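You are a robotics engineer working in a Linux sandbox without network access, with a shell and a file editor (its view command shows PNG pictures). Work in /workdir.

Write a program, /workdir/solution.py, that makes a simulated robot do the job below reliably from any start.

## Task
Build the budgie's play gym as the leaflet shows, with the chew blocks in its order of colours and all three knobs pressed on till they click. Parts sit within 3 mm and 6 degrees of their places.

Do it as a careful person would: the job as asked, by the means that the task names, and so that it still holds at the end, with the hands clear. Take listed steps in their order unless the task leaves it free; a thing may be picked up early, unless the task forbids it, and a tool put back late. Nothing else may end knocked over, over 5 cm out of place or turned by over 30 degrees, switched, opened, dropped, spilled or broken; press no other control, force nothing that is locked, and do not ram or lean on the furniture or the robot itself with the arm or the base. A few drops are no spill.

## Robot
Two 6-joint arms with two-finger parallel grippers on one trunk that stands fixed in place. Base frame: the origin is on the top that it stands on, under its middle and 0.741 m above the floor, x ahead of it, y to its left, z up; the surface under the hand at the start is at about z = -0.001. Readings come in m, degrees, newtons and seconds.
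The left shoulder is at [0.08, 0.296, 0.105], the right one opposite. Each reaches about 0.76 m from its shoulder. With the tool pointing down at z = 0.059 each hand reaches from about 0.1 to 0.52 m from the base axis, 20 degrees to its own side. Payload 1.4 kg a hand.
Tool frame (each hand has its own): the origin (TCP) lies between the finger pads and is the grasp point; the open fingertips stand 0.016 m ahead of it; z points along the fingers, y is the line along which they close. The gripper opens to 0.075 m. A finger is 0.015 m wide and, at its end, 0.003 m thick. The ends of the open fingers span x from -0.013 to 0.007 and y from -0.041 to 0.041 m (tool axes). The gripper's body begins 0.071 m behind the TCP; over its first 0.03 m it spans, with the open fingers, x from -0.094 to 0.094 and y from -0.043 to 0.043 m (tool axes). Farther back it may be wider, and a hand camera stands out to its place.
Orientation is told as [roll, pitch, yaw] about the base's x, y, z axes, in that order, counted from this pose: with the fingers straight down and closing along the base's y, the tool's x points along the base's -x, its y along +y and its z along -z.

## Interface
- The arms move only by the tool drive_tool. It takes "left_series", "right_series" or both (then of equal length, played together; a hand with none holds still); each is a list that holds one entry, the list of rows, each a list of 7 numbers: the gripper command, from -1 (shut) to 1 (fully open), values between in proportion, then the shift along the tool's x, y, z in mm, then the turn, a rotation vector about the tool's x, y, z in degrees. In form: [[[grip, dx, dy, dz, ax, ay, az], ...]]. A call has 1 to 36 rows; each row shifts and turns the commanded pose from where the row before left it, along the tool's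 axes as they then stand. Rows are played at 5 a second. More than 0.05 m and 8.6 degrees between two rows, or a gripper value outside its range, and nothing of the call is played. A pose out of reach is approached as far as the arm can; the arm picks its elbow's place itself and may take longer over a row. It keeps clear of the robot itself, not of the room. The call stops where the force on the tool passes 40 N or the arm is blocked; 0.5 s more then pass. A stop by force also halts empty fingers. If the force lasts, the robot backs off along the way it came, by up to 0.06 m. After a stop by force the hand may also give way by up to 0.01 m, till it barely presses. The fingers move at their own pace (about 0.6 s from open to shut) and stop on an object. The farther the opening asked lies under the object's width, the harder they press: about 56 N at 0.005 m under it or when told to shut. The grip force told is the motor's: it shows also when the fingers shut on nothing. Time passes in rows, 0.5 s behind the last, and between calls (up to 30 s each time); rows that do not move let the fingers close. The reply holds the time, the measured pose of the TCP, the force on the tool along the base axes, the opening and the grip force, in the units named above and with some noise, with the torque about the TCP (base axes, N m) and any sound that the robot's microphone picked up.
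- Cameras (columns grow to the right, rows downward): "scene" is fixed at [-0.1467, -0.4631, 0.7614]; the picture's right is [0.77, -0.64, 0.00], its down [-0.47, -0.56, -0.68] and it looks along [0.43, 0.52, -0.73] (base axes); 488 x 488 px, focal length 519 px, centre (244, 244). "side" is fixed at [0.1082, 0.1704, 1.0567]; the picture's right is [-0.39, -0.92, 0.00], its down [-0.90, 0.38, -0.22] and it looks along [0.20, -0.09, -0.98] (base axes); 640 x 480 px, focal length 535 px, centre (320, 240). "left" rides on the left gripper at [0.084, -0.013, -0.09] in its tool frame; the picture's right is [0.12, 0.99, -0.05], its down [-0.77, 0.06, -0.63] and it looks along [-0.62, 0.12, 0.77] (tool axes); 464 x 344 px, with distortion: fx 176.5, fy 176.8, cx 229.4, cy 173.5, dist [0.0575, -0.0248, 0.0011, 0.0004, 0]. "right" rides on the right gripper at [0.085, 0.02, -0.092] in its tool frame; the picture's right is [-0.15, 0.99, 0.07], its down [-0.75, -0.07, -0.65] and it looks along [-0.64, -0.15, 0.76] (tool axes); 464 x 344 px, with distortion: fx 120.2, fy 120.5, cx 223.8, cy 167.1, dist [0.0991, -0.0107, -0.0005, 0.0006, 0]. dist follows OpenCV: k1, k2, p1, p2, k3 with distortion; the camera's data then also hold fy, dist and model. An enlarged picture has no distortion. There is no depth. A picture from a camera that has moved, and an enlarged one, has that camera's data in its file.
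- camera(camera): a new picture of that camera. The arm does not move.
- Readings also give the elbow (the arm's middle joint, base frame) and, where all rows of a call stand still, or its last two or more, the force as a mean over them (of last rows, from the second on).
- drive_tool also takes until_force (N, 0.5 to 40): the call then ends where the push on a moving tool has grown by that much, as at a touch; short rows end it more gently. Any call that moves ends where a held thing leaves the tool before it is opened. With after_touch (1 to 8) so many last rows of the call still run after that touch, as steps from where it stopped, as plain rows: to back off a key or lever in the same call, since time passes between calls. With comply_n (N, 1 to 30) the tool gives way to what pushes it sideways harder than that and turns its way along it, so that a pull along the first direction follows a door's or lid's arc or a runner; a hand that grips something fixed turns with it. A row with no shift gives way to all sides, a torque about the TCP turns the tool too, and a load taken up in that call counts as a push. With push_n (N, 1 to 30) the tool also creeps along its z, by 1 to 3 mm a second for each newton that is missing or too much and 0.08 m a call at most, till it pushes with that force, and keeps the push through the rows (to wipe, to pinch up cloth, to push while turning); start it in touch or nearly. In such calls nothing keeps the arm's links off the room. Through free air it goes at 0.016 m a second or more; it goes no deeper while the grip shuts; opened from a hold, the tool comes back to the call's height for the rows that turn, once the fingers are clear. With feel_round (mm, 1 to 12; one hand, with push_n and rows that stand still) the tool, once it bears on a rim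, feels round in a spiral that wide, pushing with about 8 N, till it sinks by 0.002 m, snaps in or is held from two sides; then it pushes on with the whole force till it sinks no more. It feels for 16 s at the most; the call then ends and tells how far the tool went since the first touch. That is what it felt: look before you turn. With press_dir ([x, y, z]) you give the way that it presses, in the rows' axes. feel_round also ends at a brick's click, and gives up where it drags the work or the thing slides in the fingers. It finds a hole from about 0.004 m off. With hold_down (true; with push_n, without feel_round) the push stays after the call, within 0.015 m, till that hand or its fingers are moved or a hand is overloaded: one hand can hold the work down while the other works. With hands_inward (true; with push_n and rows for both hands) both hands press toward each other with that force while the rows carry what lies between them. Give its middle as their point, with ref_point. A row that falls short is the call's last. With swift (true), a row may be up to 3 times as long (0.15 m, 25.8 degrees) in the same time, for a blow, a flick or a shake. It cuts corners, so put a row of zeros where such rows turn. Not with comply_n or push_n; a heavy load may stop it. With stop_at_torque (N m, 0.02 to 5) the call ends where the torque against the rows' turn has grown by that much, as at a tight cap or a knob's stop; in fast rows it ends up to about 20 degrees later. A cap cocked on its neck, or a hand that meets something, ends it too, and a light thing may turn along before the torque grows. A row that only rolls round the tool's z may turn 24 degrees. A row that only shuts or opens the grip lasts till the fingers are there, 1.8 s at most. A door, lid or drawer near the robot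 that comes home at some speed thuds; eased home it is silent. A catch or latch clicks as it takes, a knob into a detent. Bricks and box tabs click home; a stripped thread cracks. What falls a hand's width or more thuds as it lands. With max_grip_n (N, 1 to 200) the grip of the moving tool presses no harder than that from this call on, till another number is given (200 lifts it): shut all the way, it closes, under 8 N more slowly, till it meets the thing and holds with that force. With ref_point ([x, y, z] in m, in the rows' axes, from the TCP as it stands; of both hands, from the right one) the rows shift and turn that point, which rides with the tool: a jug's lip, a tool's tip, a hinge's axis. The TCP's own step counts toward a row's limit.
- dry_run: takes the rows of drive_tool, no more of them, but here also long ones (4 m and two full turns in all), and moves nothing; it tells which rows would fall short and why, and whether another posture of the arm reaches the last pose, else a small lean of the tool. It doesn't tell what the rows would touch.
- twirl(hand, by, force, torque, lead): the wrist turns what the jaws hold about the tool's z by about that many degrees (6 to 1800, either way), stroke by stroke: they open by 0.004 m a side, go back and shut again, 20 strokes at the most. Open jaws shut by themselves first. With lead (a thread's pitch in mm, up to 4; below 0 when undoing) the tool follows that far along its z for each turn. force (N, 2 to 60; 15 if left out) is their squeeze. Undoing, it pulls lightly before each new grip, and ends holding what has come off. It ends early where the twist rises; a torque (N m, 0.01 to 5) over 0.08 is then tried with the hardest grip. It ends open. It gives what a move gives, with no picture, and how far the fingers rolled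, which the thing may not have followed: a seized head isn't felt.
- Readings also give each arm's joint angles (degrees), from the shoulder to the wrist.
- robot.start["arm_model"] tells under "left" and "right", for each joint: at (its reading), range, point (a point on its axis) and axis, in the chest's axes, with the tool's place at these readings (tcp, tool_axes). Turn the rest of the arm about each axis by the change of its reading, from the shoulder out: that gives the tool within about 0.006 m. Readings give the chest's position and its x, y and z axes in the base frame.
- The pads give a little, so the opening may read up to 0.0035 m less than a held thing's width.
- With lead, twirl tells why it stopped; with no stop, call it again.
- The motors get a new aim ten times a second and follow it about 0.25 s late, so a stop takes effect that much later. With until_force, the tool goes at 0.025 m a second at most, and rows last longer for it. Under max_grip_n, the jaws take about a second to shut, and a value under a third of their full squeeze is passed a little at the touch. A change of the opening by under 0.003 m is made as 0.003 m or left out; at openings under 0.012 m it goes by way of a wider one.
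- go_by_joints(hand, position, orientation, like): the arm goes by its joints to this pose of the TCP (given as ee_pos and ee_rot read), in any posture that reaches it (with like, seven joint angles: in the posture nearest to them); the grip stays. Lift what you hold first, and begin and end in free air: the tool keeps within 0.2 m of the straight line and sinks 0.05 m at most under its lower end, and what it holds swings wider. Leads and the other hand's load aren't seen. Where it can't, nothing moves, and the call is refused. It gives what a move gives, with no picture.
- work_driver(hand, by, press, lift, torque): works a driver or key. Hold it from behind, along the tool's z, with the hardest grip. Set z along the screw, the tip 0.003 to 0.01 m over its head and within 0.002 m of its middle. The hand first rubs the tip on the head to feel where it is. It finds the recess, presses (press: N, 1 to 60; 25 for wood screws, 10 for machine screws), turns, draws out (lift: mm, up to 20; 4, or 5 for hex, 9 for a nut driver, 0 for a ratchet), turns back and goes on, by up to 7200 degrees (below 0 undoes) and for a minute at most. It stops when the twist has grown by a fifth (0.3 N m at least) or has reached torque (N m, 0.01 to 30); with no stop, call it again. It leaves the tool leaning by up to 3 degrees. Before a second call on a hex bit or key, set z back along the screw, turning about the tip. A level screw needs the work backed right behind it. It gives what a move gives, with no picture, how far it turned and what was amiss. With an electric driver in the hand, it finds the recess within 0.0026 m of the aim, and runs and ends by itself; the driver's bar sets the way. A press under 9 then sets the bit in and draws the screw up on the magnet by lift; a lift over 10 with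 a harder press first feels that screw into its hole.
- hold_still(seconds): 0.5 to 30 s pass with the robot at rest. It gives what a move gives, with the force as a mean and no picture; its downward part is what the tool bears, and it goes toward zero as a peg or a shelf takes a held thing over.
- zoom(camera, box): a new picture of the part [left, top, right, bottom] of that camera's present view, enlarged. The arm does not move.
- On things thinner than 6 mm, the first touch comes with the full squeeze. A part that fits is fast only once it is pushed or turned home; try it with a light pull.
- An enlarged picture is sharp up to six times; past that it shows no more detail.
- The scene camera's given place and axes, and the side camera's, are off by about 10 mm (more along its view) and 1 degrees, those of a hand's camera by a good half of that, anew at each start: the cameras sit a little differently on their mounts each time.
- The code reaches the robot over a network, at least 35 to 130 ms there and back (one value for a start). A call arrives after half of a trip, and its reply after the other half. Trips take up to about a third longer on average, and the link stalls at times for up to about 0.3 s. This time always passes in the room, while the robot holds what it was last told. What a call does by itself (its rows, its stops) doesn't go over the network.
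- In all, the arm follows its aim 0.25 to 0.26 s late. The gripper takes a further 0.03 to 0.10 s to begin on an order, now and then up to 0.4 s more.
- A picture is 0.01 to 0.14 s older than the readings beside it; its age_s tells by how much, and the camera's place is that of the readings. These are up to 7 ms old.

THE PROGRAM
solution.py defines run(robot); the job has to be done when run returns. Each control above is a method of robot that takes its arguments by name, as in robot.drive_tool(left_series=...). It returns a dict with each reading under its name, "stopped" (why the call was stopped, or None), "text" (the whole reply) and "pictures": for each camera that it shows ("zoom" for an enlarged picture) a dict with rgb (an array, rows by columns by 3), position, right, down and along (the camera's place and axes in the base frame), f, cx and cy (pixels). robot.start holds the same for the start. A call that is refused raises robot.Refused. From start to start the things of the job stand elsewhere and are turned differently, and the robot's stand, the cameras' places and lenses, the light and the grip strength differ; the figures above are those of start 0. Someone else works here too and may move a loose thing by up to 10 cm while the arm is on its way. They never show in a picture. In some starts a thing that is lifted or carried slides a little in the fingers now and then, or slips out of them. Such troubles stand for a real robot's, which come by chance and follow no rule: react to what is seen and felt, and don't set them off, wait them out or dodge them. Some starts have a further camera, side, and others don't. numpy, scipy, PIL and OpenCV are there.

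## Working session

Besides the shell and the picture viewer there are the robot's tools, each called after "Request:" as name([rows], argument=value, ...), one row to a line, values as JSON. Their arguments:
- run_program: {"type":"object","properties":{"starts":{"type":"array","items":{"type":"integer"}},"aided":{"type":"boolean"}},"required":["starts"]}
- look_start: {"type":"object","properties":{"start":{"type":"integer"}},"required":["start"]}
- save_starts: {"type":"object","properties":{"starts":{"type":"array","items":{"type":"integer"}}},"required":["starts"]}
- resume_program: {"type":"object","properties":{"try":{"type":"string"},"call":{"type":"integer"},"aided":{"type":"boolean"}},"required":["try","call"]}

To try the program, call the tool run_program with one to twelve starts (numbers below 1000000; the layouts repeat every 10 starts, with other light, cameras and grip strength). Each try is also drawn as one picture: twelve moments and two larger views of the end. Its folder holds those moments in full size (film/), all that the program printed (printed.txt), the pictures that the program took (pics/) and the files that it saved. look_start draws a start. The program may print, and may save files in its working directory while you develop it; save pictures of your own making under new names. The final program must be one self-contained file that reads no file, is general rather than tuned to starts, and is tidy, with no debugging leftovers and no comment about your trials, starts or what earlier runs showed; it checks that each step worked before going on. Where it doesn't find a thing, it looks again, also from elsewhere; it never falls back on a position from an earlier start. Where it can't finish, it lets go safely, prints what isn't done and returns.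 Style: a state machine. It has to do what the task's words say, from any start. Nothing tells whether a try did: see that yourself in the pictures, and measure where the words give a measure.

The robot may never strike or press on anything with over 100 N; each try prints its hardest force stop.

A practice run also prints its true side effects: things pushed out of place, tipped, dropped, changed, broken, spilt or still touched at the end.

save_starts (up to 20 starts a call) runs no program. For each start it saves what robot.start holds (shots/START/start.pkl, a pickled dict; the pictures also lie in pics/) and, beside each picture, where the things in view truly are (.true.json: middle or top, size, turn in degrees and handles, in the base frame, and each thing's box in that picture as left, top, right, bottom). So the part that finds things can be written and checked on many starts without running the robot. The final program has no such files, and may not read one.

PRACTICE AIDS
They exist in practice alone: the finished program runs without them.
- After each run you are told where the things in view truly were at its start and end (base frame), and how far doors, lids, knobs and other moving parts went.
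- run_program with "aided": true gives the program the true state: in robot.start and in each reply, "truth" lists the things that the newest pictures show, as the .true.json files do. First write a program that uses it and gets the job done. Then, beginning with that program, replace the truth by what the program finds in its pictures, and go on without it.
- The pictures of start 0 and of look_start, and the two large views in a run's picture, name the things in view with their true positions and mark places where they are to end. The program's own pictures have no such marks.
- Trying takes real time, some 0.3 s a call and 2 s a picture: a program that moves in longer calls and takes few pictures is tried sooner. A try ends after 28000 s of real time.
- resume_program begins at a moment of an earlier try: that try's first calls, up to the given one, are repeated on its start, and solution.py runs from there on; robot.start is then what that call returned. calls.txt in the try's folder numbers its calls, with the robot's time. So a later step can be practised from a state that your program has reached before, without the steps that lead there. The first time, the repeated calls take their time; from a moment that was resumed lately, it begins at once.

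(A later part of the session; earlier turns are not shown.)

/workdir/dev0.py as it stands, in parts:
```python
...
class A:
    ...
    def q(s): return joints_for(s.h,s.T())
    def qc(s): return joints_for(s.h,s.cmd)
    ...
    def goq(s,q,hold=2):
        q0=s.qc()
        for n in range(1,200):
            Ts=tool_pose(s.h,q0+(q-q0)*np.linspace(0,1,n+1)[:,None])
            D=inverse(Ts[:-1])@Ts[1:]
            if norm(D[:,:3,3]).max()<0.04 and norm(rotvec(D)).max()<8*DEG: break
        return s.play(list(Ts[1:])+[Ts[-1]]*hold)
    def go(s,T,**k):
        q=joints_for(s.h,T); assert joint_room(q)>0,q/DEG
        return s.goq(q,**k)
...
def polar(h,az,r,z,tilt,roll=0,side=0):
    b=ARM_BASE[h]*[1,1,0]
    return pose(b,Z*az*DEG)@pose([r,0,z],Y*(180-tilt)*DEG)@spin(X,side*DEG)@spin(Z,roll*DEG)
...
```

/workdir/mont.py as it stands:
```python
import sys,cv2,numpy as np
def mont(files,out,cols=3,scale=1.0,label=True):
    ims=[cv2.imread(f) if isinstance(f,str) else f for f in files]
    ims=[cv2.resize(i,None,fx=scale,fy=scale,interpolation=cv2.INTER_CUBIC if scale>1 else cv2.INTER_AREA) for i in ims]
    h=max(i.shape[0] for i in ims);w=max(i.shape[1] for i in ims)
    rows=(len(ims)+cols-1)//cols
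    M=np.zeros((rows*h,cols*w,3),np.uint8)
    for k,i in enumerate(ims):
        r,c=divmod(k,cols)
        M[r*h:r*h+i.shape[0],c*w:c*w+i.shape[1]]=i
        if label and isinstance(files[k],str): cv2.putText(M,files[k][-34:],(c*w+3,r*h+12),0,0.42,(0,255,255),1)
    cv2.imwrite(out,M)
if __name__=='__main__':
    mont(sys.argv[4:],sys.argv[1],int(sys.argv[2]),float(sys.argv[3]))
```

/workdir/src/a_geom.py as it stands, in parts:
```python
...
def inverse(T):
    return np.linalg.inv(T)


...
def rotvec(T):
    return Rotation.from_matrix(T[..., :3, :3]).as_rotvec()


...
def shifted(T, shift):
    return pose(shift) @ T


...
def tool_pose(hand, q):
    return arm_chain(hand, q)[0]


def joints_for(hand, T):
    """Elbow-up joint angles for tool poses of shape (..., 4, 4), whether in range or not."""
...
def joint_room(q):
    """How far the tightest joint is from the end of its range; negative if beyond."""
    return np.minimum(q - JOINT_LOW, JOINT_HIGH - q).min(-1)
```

View /workdir/v/a.png

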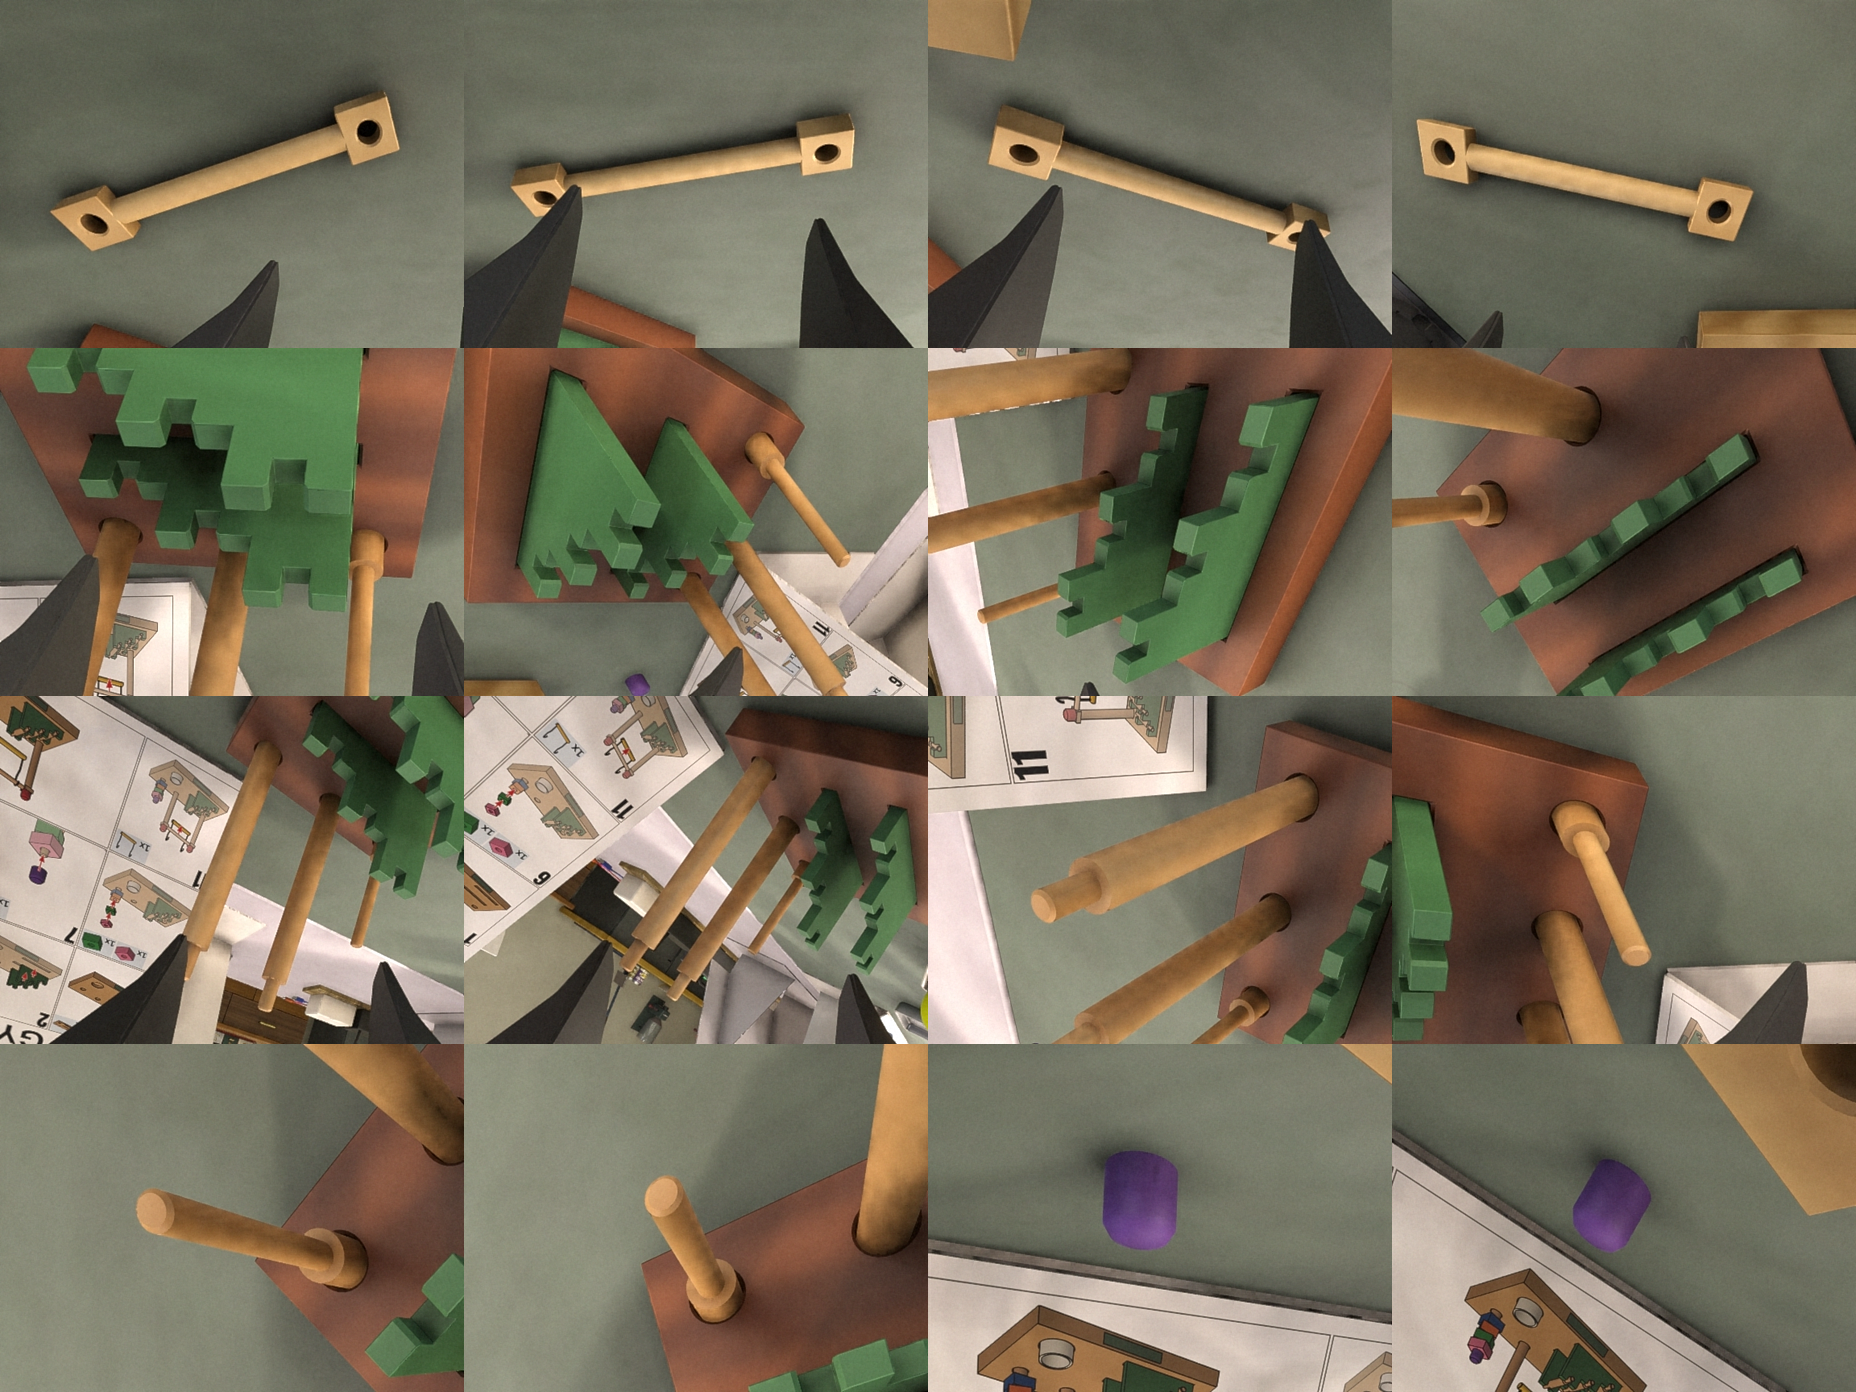

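View /workdir/v/b.png

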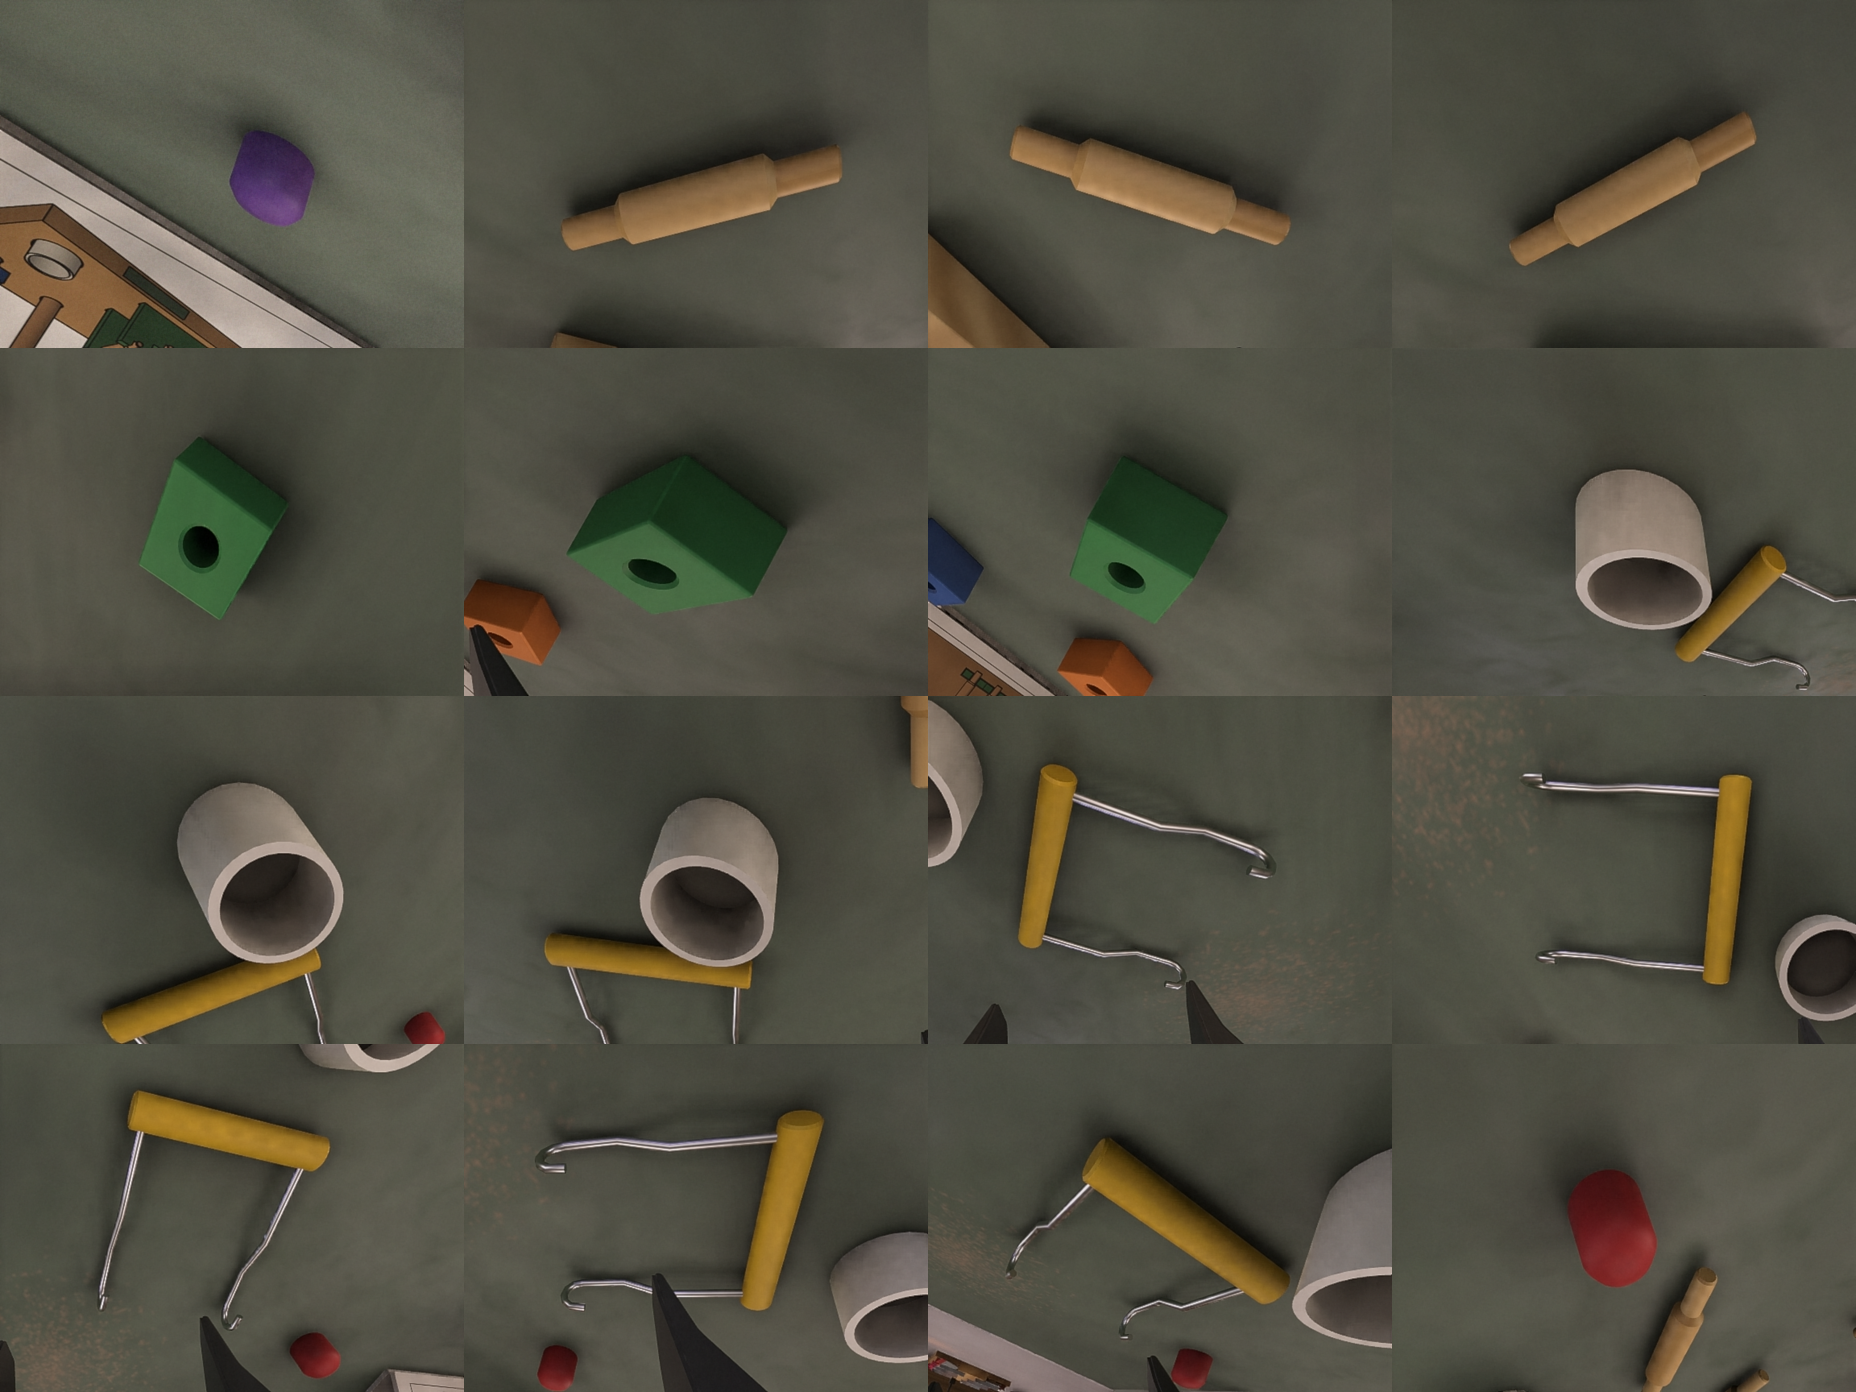

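```bash
cd /workdir && grep -n -v -E "(zoom|camera|drive_tool)$" runs/006_start12/calls.txt runs/006_start22/calls.txt | cut -c1-200| head; ls runs/006_start22/film; python3 - <<'E'
exec(open('dev1.py').read())
from mont import mont
np.set_printoptions(precision=3,suppress=True,linewidth=150)
ims=[]
for s in(12,22):
    st,by,o=pickle.load(open(f'runs/006_start{s}/out.pkl','rb'))
    for x in o:
        if x['cam']=='left' and x['name'] in('ladder side',):
            print(s,x['name'],x['qc']/DEG,(x['q']-x['qc'])/DEG,tool_pose('left',x['qc'])[:3,3]);ims.append(x['wide']['rgb'][::-1,::-1,::-1])
mont(ims,'v/a.png',4,0.8)
E
```

```text
00_0s.png
01_15s.png
02_34s.png
03_52s.png
04_74s.png
05_92s.png
06_108s.png
07_136s.png
08_168s.png
09_201s.png
10_242s.png
11_285s.png
12 ladder side [11.471 14.305 85.271 66.628 15.961 35.584] [ -6.656  10.192  34.181  14.448  -4.892 -21.309] [0.417 0.351 0.137]
12 ladder side [ 27.531 -20.025 134.759  12.723  33.547 -54.959] [-22.796  38.27   -5.258  58.525 -14.412  39.556] [0.396 0.337 0.168]
12 ladder side [  11.207   -3.814  104.506   57.634   -5.454 -106.891] [-28.68   25.818  14.626  29.146   8.245  33.241] [0.414 0.344 0.16 ]
12 ladder side [  9.844  -8.295 106.283  55.511  13.667  54.911] [-28.09   33.454  13.975  33.416  -6.289   9.332] [0.375 0.35  0.162]
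22 ladder side [11.471 14.305 85.271 66.628 15.961 35.584] [  1.582 -16.956  49.284 -11.099 -14.297 -34.539] [0.417 0.351 0.137]
22 ladder side [ 27.531 -20.025 134.759  12.723  33.547 -54.959] [-14.687 -13.866  17.632  32.754 -37.258  -8.105] [0.396 0.337 0.168]
22 ladder side [  11.207   -3.814  104.506   57.634   -5.454 -106.891] [ -9.77   -1.055  30.176   8.253 -11.563  -8.881] [0.414 0.344 0.16 ]
22 ladder side [ 16.356   6.748  88.479  49.637  32.944 -29.298] [  1.871  -5.478  39.937  -2.991 -27.793 -10.768] [0.46  0.304 0.217]
```

View /workdir/v/a.png

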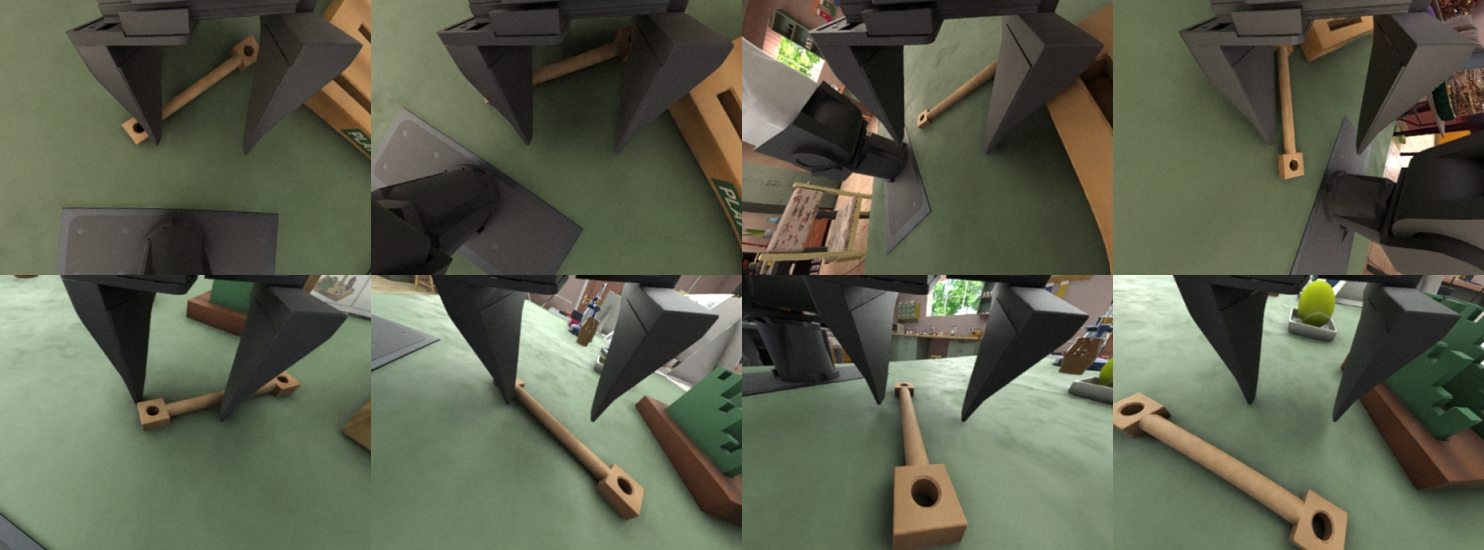

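```bash
cd /workdir && python3 - <<'E'
exec(open('dev1.py').read())
np.set_printoptions(precision=1,suppress=True,linewidth=170)
for s in(12,22):
    st,by,o=pickle.load(open(f'runs/006_start{s}/out.pkl','rb'))
    L=[x for x in o if x['cam']=='left']
    for x in L[17:27]:
        print(s,x['name'][:8],x['qc']/DEG,(x['q']-x['qc'])/DEG,tool_pose('left',x['qc'])[:3,3]/MM,x['r']['left_contact_force'])
    home=joints_for('left',polar('left',15,0.2,0.25,35));print(home/DEG)
    print(tool_pose('left',np.linspace(L[25]['qc'],L[26]['qc'],10))[:,:3,3].T/MM)
E
grep -c . runs/006_start12/calls.txt; sed -n 95,112p runs/006_start12/calls.txt
```

```text
12 play gym [-12.1 -26.4 114.6  82.   23.   59.3] [ 0.2 -0.1 -1.2  0.3  0.8  0.9] [214.8 236.  167.1] [2.6, 2.9, 3.1]
12 play gym [  0.3 -20.7 118.9  66.3  34.7  92.9] [-0.7 -0.9 -0.4  0.5 -1.3 -1. ] [303.5 242.9 150. ] [-1.1, -2.4, 1.4]
12 play gym [ -6.2  -4.6 117.9  64.6  41.3  94.5] [ 0.4 -0.2 -0.2  0.3 -1.3 -1.1] [309.5 195.8  98.4] [0.1, 2.1, 1.3]
12 play gym [-15.2 -17.2 110.5  78.9  32.2  22.6] [ 0.8  0.6  1.2 -0.8  1.1  1.3] [214.5 181.1 175.9] [0.6, 2.7, -3.7]
12 play gym [ -7.  -26.7 119.6  73.8  31.4  68.1] [-0.4  0.8 -1.   1.1  0.6 -0.3] [240.2 225.9 154. ] [3.1, -1.5, 3.7]
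12 top beam [  8.1   3.2 118.2  65.8  19.9   0.9] [-0.4 -0.9 -0.4  0.7  0.6  0.7] [268.7 273.1  69. ] [-0.6, -0.7, 2.7]
12 top beam [ -8.4 -27.5 136.6  64.4 -11.4 -31.6] [ 0.3  0.4 -0.9 -0.1  0.8  0.5] [199.4 289.8  71.5] [1.8, 2.3, 1.6]
12 top beam [-18.9 -15.  130.3  71.2 -18.5 -83. ] [ 0.2 -0.7  1.  -0.3  0.8  0.4] [220.6 257.3  66.2] [-3.3, 4.3, -2.7]
12 top beam [ 38.8  -9.7 131.1  84.5  44.7  73.7] [-25.7  -3.3  -0.1  -6.4 -28.8 -69.7] [198.6 299.6  94.5] [-1.7, -3.3, 0.0]
12 ladder s [11.5 14.3 85.3 66.6 16.  35.6] [ -6.7  10.2  34.2  14.4  -4.9 -21.3] [416.5 350.8 136.7] [1.0, -0.9, 3.5]
[ 15.  -30.1 100.5  74.6  -0.   -0. ]
[[198.6 215.1 234.2 255.7 279.2 304.5 331.3 359.1 387.7 416.5]
 [299.6 313.7 326.5 337.5 346.4 352.9 356.8 357.8 355.9 350.8]
 [ 94.5  96.3  98.6 101.6 105.3 109.9 115.3 121.5 128.7 136.7]]
22 play gym [-36.6 -27.1 114.9  67.7   7.1   5.8] [ 0.7  0.6  0.9  1.   0.9 -0.5] [212.6 166.6 173.2] [1.6, 1.6, -2.6]
22 play gym [ 11.6 -15.  116.4  82.3  30.   86. ] [-0.3 -0.7 -0.5 -0.8 -1.  -0.9] [250.6 293.  131.2] [-0.5, -1.6, 0.5]
22 play gym [ 14.4 -11.3 103.2  84.4  35.   77.3] [-0.4 -0.5  0.7 -0.8 -1.1  0.7] [289.  296.7 180.8] [-3.1, -2.4, -3.4]
22 play gym [  2.4 -11.9 125.6  61.1  38.7  51.6] [ 1.   0.5 -0.9  1.7 -1.   1.8] [270.  231.8  92.6] [4.1, 3.5, 1.6]
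22 play gym [ -0.3 -28.7 119.7  72.5  30.1  55.2] [ 1.1  0.1  1.4 -0.9  1.2  0.1] [242.1 246.9 158.9] [-0.9, 1.1, -4.0]
22 top beam [-10.6   6.4 113.5  78.9 -20.4 -26.3] [ 0.7 -1.   1.  -0.8  1.   1.1] [242.6 306.5  86. ] [-5.0, 2.8, -1.2]
22 top beam [ 12.1  -8.8 124.4  67.7 -11.   -8.8] [ 0.4  0.6 -0.8  0.6 -0.7  0.1] [220.1 360.2  78.4] [5.0, -0.2, 2.1]
22 top beam [ -8.4 -27.5 136.6  64.4 -11.4 -31.6] [ 0.6 -0.1 -0.8  1.  -0.   1. ] [199.4 289.8  71.5] [1.9, 1.6, 2.2]
22 top beam [-34.  -18.1 132.3  77.   -1.4 103.3] [  22.8   -8.4    3.4  -11.4   -9.3 -116.7] [210.1 255.3  73.5] [0.1, 1.5, 0.9]
22 ladder s [11.5 14.3 85.3 66.6 16.  35.6] [  1.6 -17.   49.3 -11.1 -14.3 -34.5] [416.5 350.8 136.7] [1.2, -0.7, 5.3]
[ 15.  -30.1 100.5  74.6  -0.   -0. ]
[[210.1 231.1 253.3 276.4 300.1 324.2 348.4 372.1 395.  416.5]
 [255.3 253.6 254.6 258.4 265.3 275.4 288.8 305.8 326.5 350.8]
 [ 73.5  83.1  91.8  99.8 107.1 113.8 120.  125.8 131.4 136.7]]
278
95 72.6 s drive_tool
96 72.7 s camera
97 72.8 s zoom
98 75.2 s drive_tool
99 75.3 s camera
100 75.4 s zoom
101 79.4 s drive_tool
102 79.5 s camera
103 79.6 s zoom
104 81.8 s drive_tool
105 82.0 s camera
106 82.0 s zoom
107 84.5 s drive_tool
108 84.6 s camera
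109 84.7 s zoom
110 87.5 s drive_tool
111 87.7 s camera
112 87.8 s zoom
```

```bash
cd /workdir && cat > solution.py <<'E'
exec(open('/workdir/dev1.py').read())
def run(robot):
    np.set_printoptions(precision=1,suppress=True,linewidth=170)
    a=A(robot,'left')
    def txt(r): return [l for l in r['text'].split('\n') if not l.startswith(('left_','right_','chest','clock','left joints'))]
    def rep(t): print(t,txt(a.r),a.r['stopped'],a.q()/DEG,(a.q()-a.qc())/DEG)
    a.go(shifted(a.cmd,[-0.1,0,0.01]))
    a.goq(np.array([-8.4,-27.5,136.6,64.4,-11.4,-31.6])*DEG);rep('a')
    a.goq(np.array([-34,-18.1,132.3,77,-1.4,103.3])*DEG);rep('b')
    a.cmd=a.T()
    a.go(polar('left',0,0.25,0.15,10));rep('c')
    for tilt in (-10,0,15,30):
      for z in (0.02,0.15):
        l=[]
        for roll in (0,45,90,-90):
            best=None
            for r in (0.26,0.22,0.2,0.18,0.16,0.14,0.12):
                T=polar('left',0,r,z,tilt,roll)
                if joint_room(joints_for('left',T))<0: continue
                D=inverse(a.cmd)@T
                t=robot.dry_run(left_series=[[[1,*map(float,D[:3,3]/MM),*map(float,rotvec(D)/DEG)]]])['text']
                if 'short' in t: last=t;break
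                best=r;good=t
            l.append(best)
        print(tilt,z,l)
    print(last);print(good)
E
```

```text
(no output)
```

Request:
run_program(starts=[22], aided=true)

```text
start 22: the program ran to its end; ended at 28 s after 181 calls; force stops 0; side effects: none; picture: runs/007_start22/film.png
truly, at the start (base frame, m): play gym board middle [0.247, 0.053, 0.013], turned -121.0 degrees; swing post middle [0.487, 0.243, 0.096], turned 108.0 degrees; swing post middle [0.501, 0.298, 0.096], turned 71.0 degrees; top beam middle [0.236, 0.301, 0.005], turned 133.0 degrees; yellow swing middle [0.403, -0.354, 0.008], turned -99.0 degrees; ladder side middle [0.451, 0.311, 0.05], turned 76.0 degrees; ladder side middle [0.405, 0.323, 0.05], turned 76.0 degrees; ladder rung middle [0.188, -0.157, 0.006], turned -80.0 degrees; ladder rung middle [0.304, -0.188, 0.006], turned -97.0 degrees; ladder rung middle [0.251, -0.254, 0.006], turned -78.0 degrees; chew post middle [0.516, 0.353, 0.06], turned 151.0 degrees; blue chew block middle [0.447, -0.146, 0.008], turned -107.0 degrees; orange chew block middle [0.43, -0.061, 0.008], turned 71.0 degrees; green chew block middle [0.346, -0.106, 0.008], turned 110.0 degrees; pink chew block middle [0.05, -0.109, 0.008], turned -100.0 degrees; treat cup middle [0.318, -0.311, 0.015], turned -110.0 degrees
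truly, at the end (base frame, m): play gym board middle [0.247, 0.053, 0.013], turned -121.0 degrees; swing post middle [0.487, 0.243, 0.096], turned 108.0 degrees; swing post middle [0.501, 0.298, 0.096], turned 71.0 degrees; top beam middle [0.236, 0.301, 0.005], turned 133.0 degrees; yellow swing middle [0.403, -0.354, 0.008], turned -99.0 degrees; ladder side middle [0.451, 0.311, 0.05], turned 76.0 degrees; ladder side middle [0.405, 0.323, 0.05], turned 76.0 degrees; ladder rung middle [0.188, -0.157, 0.006], turned -80.0 degrees; ladder rung middle [0.304, -0.188, 0.006], turned -97.0 degrees; ladder rung middle [0.251, -0.254, 0.006], turned -78.0 degrees; chew post middle [0.516, 0.353, 0.06], turned 151.0 degrees; blue chew block middle [0.447, -0.146, 0.008], turned -107.0 degrees; orange chew block middle [0.43, -0.061, 0.008], turned 71.0 degrees; green chew block middle [0.346, -0.106, 0.008], turned 110.0 degrees; pink chew block middle [0.05, -0.109, 0.008], turned -100.0 degrees; treat cup middle [0.318, -0.311, 0.015], turned -110.0 degrees
a [] None [ -7.5 -27.2 135.8  65.4 -10.3 -30.1] [ 0.9  0.3 -0.8  1.   1.1  1.5]
b ["left hand out of reach, approached as far as the arm can: row 4 (row 4: the arm would meet the robot's body; short by 0.002 m and 7.0 degrees)"] None [-11.2 -26.7 135.8  65.5 -10.1 -12.6] [  22.8   -8.6    3.5  -11.5   -8.7 -115.9]
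c [] None [ -1.3  -4.3 103.6  72.1  -1.1   0.2] [-1.3 -0.1  1.6 -0.1 -1.1  0.2]
-10 0.02 [0.16, 0.12, 0.14, 0.14]
-10 0.15 [None, None, None, None]
0 0.02 [0.18, 0.14, 0.14, 0.14]
0 0.15 [0.12, 0.12, 0.14, 0.14]
15 0.02 [0.22, 0.16, 0.14, 0.16]
15 0.15 [0.12, 0.12, 0.12, 0.12]
30 0.02 [0.22, 0.18, 0.16, 0.16]
30 0.15 [0.12, 0.12, 0.12, 0.12]
left hand would fall short: row 1 (row 1: the arm would meet the robot's body; short by 0.006 m and 3.0 degrees; no clear posture reaches the last pose from here; it does with the tool turned by [-13.0, 0.0, -7.0] degrees about the base axes)
every row is in reach
```

```bash
cd /workdir && python3 - <<'E'
import cv2,numpy as np,pickle
from mont import mont
im=cv2.imread('runs/003_start3/board.png')
H=cv2.getPerspectiveTransform(np.float32([[48,88],[580,68],[599,379],[41,401]]),np.float32([[-140,85],[140,85],[140,-85],[-140,-85]]))
print(cv2.perspectiveTransform(np.float32([[[94,133],[76,133],[362,123],[506,141],[499,303],[454,303],[103,235],[317,247],[102,347],[319,360]]]),H).round(1))
st,by,o=pickle.load(open('runs/006_start2/out.pkl','rb'))
b=[x['zoom']['rgb'][:,:,::-1] for x in o if x['cam'] in('left','right') and 'board' in x['name']]
l=cv2.imread('runs/003_start3/l180_130.png')[110:360,140:473];l2=cv2.imread('runs/003_start3/l250_130.png')[105:255,100:300]
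mont([b[0],b[25],cv2.imread('runs/003_start3/l.png'),cv2.resize(im[90:250,60:273],(464,348),interpolation=2),cv2.resize(l,(464,348),interpolation=2),cv2.resize(l2,(464,348),interpolation=2)],'v/a.png',3)
E
```

```text
[[[-115.5   58.5]
  [-124.9   58.9]
  [  24.4   58.5]
  [  99.1   45.3]
  [  91.6  -43. ]
  [  68.7  -42. ]
  [-110.1    1.9]
  [  -0.4   -9.1]
  [-109.8  -58. ]
  [  -0.4  -69.3]]]
```

View /workdir/v/a.png

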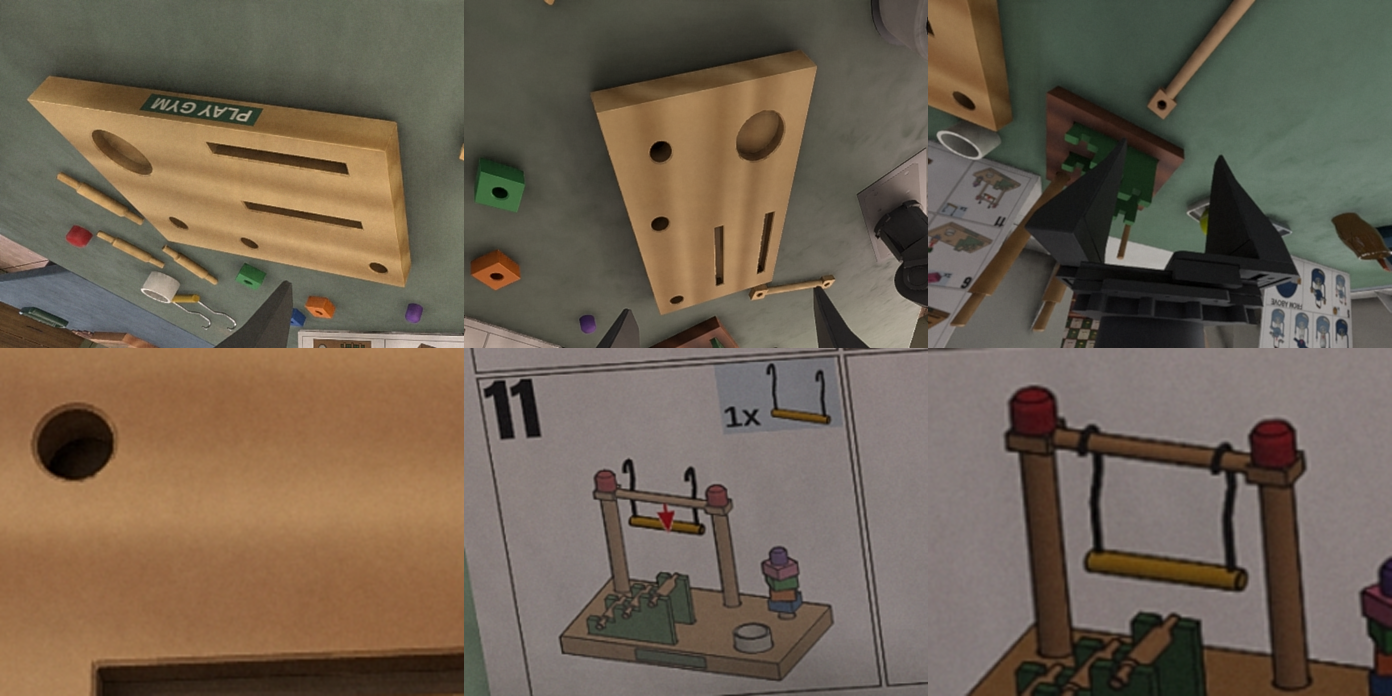

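Request:
save_starts(starts=[120,121,122,123,124,125,126,127,128,129,130,131,132,133,134,135,136,137,138,139])

```text
shots/120: start.pkl, pics/000_scene.true.json, pics/000_right.true.json, pics/000_left.true.json, pics/000_side.true.json
shots/121: start.pkl, pics/000_scene.true.json, pics/000_right.true.json, pics/000_left.true.json, pics/000_side.true.json
shots/122: start.pkl, pics/000_scene.true.json, pics/000_right.true.json, pics/000_left.true.json, pics/000_side.true.json
shots/123: start.pkl, pics/000_scene.true.json, pics/000_right.true.json, pics/000_left.true.json, pics/000_side.true.json
shots/124: start.pkl, pics/000_scene.true.json, pics/000_right.true.json, pics/000_left.true.json, pics/000_side.true.json
shots/125: start.pkl, pics/000_scene.true.json, pics/000_right.true.json, pics/000_left.true.json, pics/000_side.true.json
shots/126: start.pkl, pics/000_scene.true.json, pics/000_right.true.json, pics/000_left.true.json, pics/000_side.true.json
shots/127: start.pkl, pics/000_scene.true.json, pics/000_right.true.json, pics/000_left.true.json, pics/000_side.true.json
shots/128: start.pkl, pics/000_scene.true.json, pics/000_right.true.json, pics/000_left.true.json, pics/000_side.true.json
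shots/129: start.pkl, pics/000_scene.true.json, pics/000_right.true.json, pics/000_left.true.json, pics/000_side.true.json
shots/130: start.pkl, pics/000_scene.true.json, pics/000_right.true.json, pics/000_left.true.json, pics/000_side.true.json
shots/131: start.pkl, pics/000_scene.true.json, pics/000_right.true.json, pics/000_left.true.json, pics/000_side.true.json
shots/132: start.pkl, pics/000_scene.true.json, pics/000_right.true.json, pics/000_left.true.json, pics/000_side.true.json
shots/133: start.pkl, pics/000_scene.true.json, pics/000_right.true.json, pics/000_left.true.json, pics/000_side.true.json
shots/134: start.pkl, pics/000_scene.true.json, pics/000_right.true.json, pics/000_left.true.json, pics/000_side.true.json
shots/135: start.pkl, pics/000_scene.true.json, pics/000_right.true.json, pics/000_left.true.json, pics/000_side.true.json
shots/136: start.pkl, pics/000_scene.true.json, pics/000_right.true.json, pics/000_left.true.json, pics/000_side.true.json
shots/137: start.pkl, pics/000_scene.true.json, pics/000_right.true.json, pics/000_left.true.json, pics/000_side.true.json
shots/138: start.pkl, pics/000_scene.true.json, pics/000_right.true.json, pics/000_left.true.json, pics/000_side.true.json
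shots/139: start.pkl, pics/000_scene.true.json, pics/000_right.true.json, pics/000_left.true.json, pics/000_side.true.json
```

```bash
cd /workdir && cat > colstat.py <<'E'
import json,pickle,glob,cv2,numpy as np
np.set_printoptions(precision=2,suppress=True,linewidth=170)
D={}
for d in sorted(glob.glob('shots/*')):
    st=pickle.load(open(d+'/start.pkl','rb'))
    for c,p in st['pictures'].items():
        im=p['rgb'].astype('f');H,W=im.shape[:2];got={}
        for t in json.load(open(f'{d}/pics/000_{c}.true.json'))['things']:
            if 'box' not in t: continue
            l,tp,r,b=t['box']
            if l<0 or tp<0 or r>W or b>H or (r-l)*(b-tp)<150: continue
            px=im[tp:b,l:r].reshape(-1,3);hsv=cv2.cvtColor(px[None]/255,cv2.COLOR_RGB2HSV)[0]
            n=t['name'];h0={'blue':215,'gree':130,'oran':20,'pink':335,'play':30,'yell':45,'ladder r':30,'swin':30,'top ':30,'ladder s':125}
            k=[k for k in h0 if n.startswith(k)]
            if k:
                m=(np.abs((hsv[:,0]-h0[k[0]]+180)%360-180)<28)&(hsv[:,2]>.12)
                if m.sum()<40: continue
                ch=hsv[:,1]*hsv[:,2];m&=ch>=np.percentile(ch[m],50 if k[0] not in('yell','ladder s') else 80)
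            elif 'cup' in n: m=hsv[:,2]>=np.percentile(hsv[:,2],85)
            else: continue
            got[n]=np.median(px[m],0)
            if 'rung' in n: got['table']=np.median(px[hsv[:,2]<=np.percentile(hsv[:,2],50)],0)
        for n,v in got.items(): D.setdefault(n,[]).append((v,got.get('play gym board')))
ref=np.median([v/v.mean() for v,b in D['play gym board']],0);print(ref)
for n,L in sorted(D.items()):
    for wb in(0,1):
        V=np.array([v*(ref/(b/b.mean()) if wb else 1) for v,b in L if not wb or b is not None],'f')
        hsv=cv2.cvtColor(V[None]/255,cv2.COLOR_RGB2HSV)[0];hsv[:,0]=(hsv[:,0]+90)%360-90
        print('%-18s'%n,wb,len(V),*[np.percentile(hsv[:,i],[0,3,50,97,100]).round(0 if i==0 else 2) for i in range(3)])
E
python3 colstat.py
```

```text
[1.32 1.02 0.64]
blue chew block    0 90 [208. 210. 217. 223. 224.] [0.42 0.44 0.58 0.68 0.71] [0.32 0.36 0.47 0.66 0.74]
blue chew block    1 77 [207. 208. 217. 224. 225.] [0.38 0.45 0.58 0.7  0.72] [0.33 0.36 0.46 0.66 0.69]
green chew block   0 83 [107. 110. 120. 131. 135.] [0.37 0.42 0.5  0.59 0.62] [0.29 0.35 0.46 0.61 0.67]
green chew block   1 73 [104. 109. 120. 132. 135.] [0.41 0.44 0.52 0.58 0.6 ] [0.29 0.36 0.45 0.6  0.68]
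ladder rung        0 92 [24. 26. 33. 40. 43.] [0.33 0.37 0.47 0.58 0.59] [0.49 0.53 0.66 0.87 0.92]
ladder rung        1 80 [27. 28. 33. 38. 38.] [0.38 0.4  0.48 0.55 0.57] [0.48 0.51 0.66 0.87 0.92]
ladder side        0 106 [ 98.  98. 111. 128. 135.] [0.21 0.25 0.38 0.52 0.56] [0.18 0.25 0.41 0.55 0.62]
ladder side        1 80 [ 93.  95. 111. 130. 133.] [0.18 0.29 0.38 0.5  0.54] [0.24 0.27 0.42 0.56 0.64]
orange chew block  0 99 [14. 18. 23. 29. 37.] [0.59 0.66 0.75 0.87 0.89] [0.29 0.48 0.69 0.95 0.99]
orange chew block  1 74 [17. 18. 23. 29. 35.] [0.66 0.69 0.75 0.86 0.89] [0.42 0.47 0.69 0.94 1.  ]
pink chew block    0 89 [-29. -23. -12.  -1.   0.] [0.35 0.37 0.43 0.52 0.54] [0.41 0.51 0.71 0.94 0.99]
pink chew block    1 74 [-31. -28. -12.  -1.   2.] [0.38 0.39 0.44 0.48 0.5 ] [0.43 0.51 0.7  0.94 0.98]
play gym board     0 80 [24. 25. 33. 42. 48.] [0.36 0.4  0.51 0.59 0.61] [0.48 0.54 0.65 0.86 0.89]
play gym board     1 80 [33. 33. 33. 33. 33.] [0.51 0.51 0.51 0.51 0.51] [0.48 0.54 0.65 0.85 0.87]
swing post         0 106 [20. 22. 30. 39. 43.] [0.34 0.38 0.55 0.66 0.7 ] [0.23 0.28 0.44 0.69 0.77]
swing post         1 80 [21. 25. 31. 37. 38.] [0.4  0.42 0.57 0.65 0.66] [0.23 0.31 0.44 0.69 0.76]
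table              0 92 [ 29.  35.  72. 116. 145.] [0.13 0.15 0.25 0.39 0.43] [0.21 0.22 0.31 0.45 0.49]
table              1 80 [ 34.  43.  75. 112. 130.] [0.11 0.14 0.25 0.41 0.45] [0.2  0.23 0.31 0.44 0.49]
top beam           0 79 [23. 26. 33. 42. 44.] [0.16 0.26 0.44 0.56 0.58] [0.27 0.38 0.69 0.88 0.99]
top beam           1 75 [26. 29. 34. 39. 46.] [0.12 0.3  0.45 0.52 0.53] [0.27 0.38 0.7  0.9  0.98]
treat cup          0 81 [-18.  18.  47. 103. 240.] [0.01 0.02 0.11 0.19 0.21] [0.5  0.6  0.76 0.98 1.  ]
treat cup          1 71 [-84. -61.  47.  91. 189.] [0.02 0.03 0.11 0.23 0.25] [0.51 0.59 0.76 1.   1.06]
yellow swing       0 116 [33. 37. 44. 52. 61.] [0.4  0.48 0.75 0.87 0.9 ] [0.29 0.44 0.65 0.9  0.98]
yellow swing       1 79 [35. 39. 43. 51. 70.] [0.31 0.44 0.75 0.85 0.87] [0.28 0.39 0.64 0.88 0.95]
```

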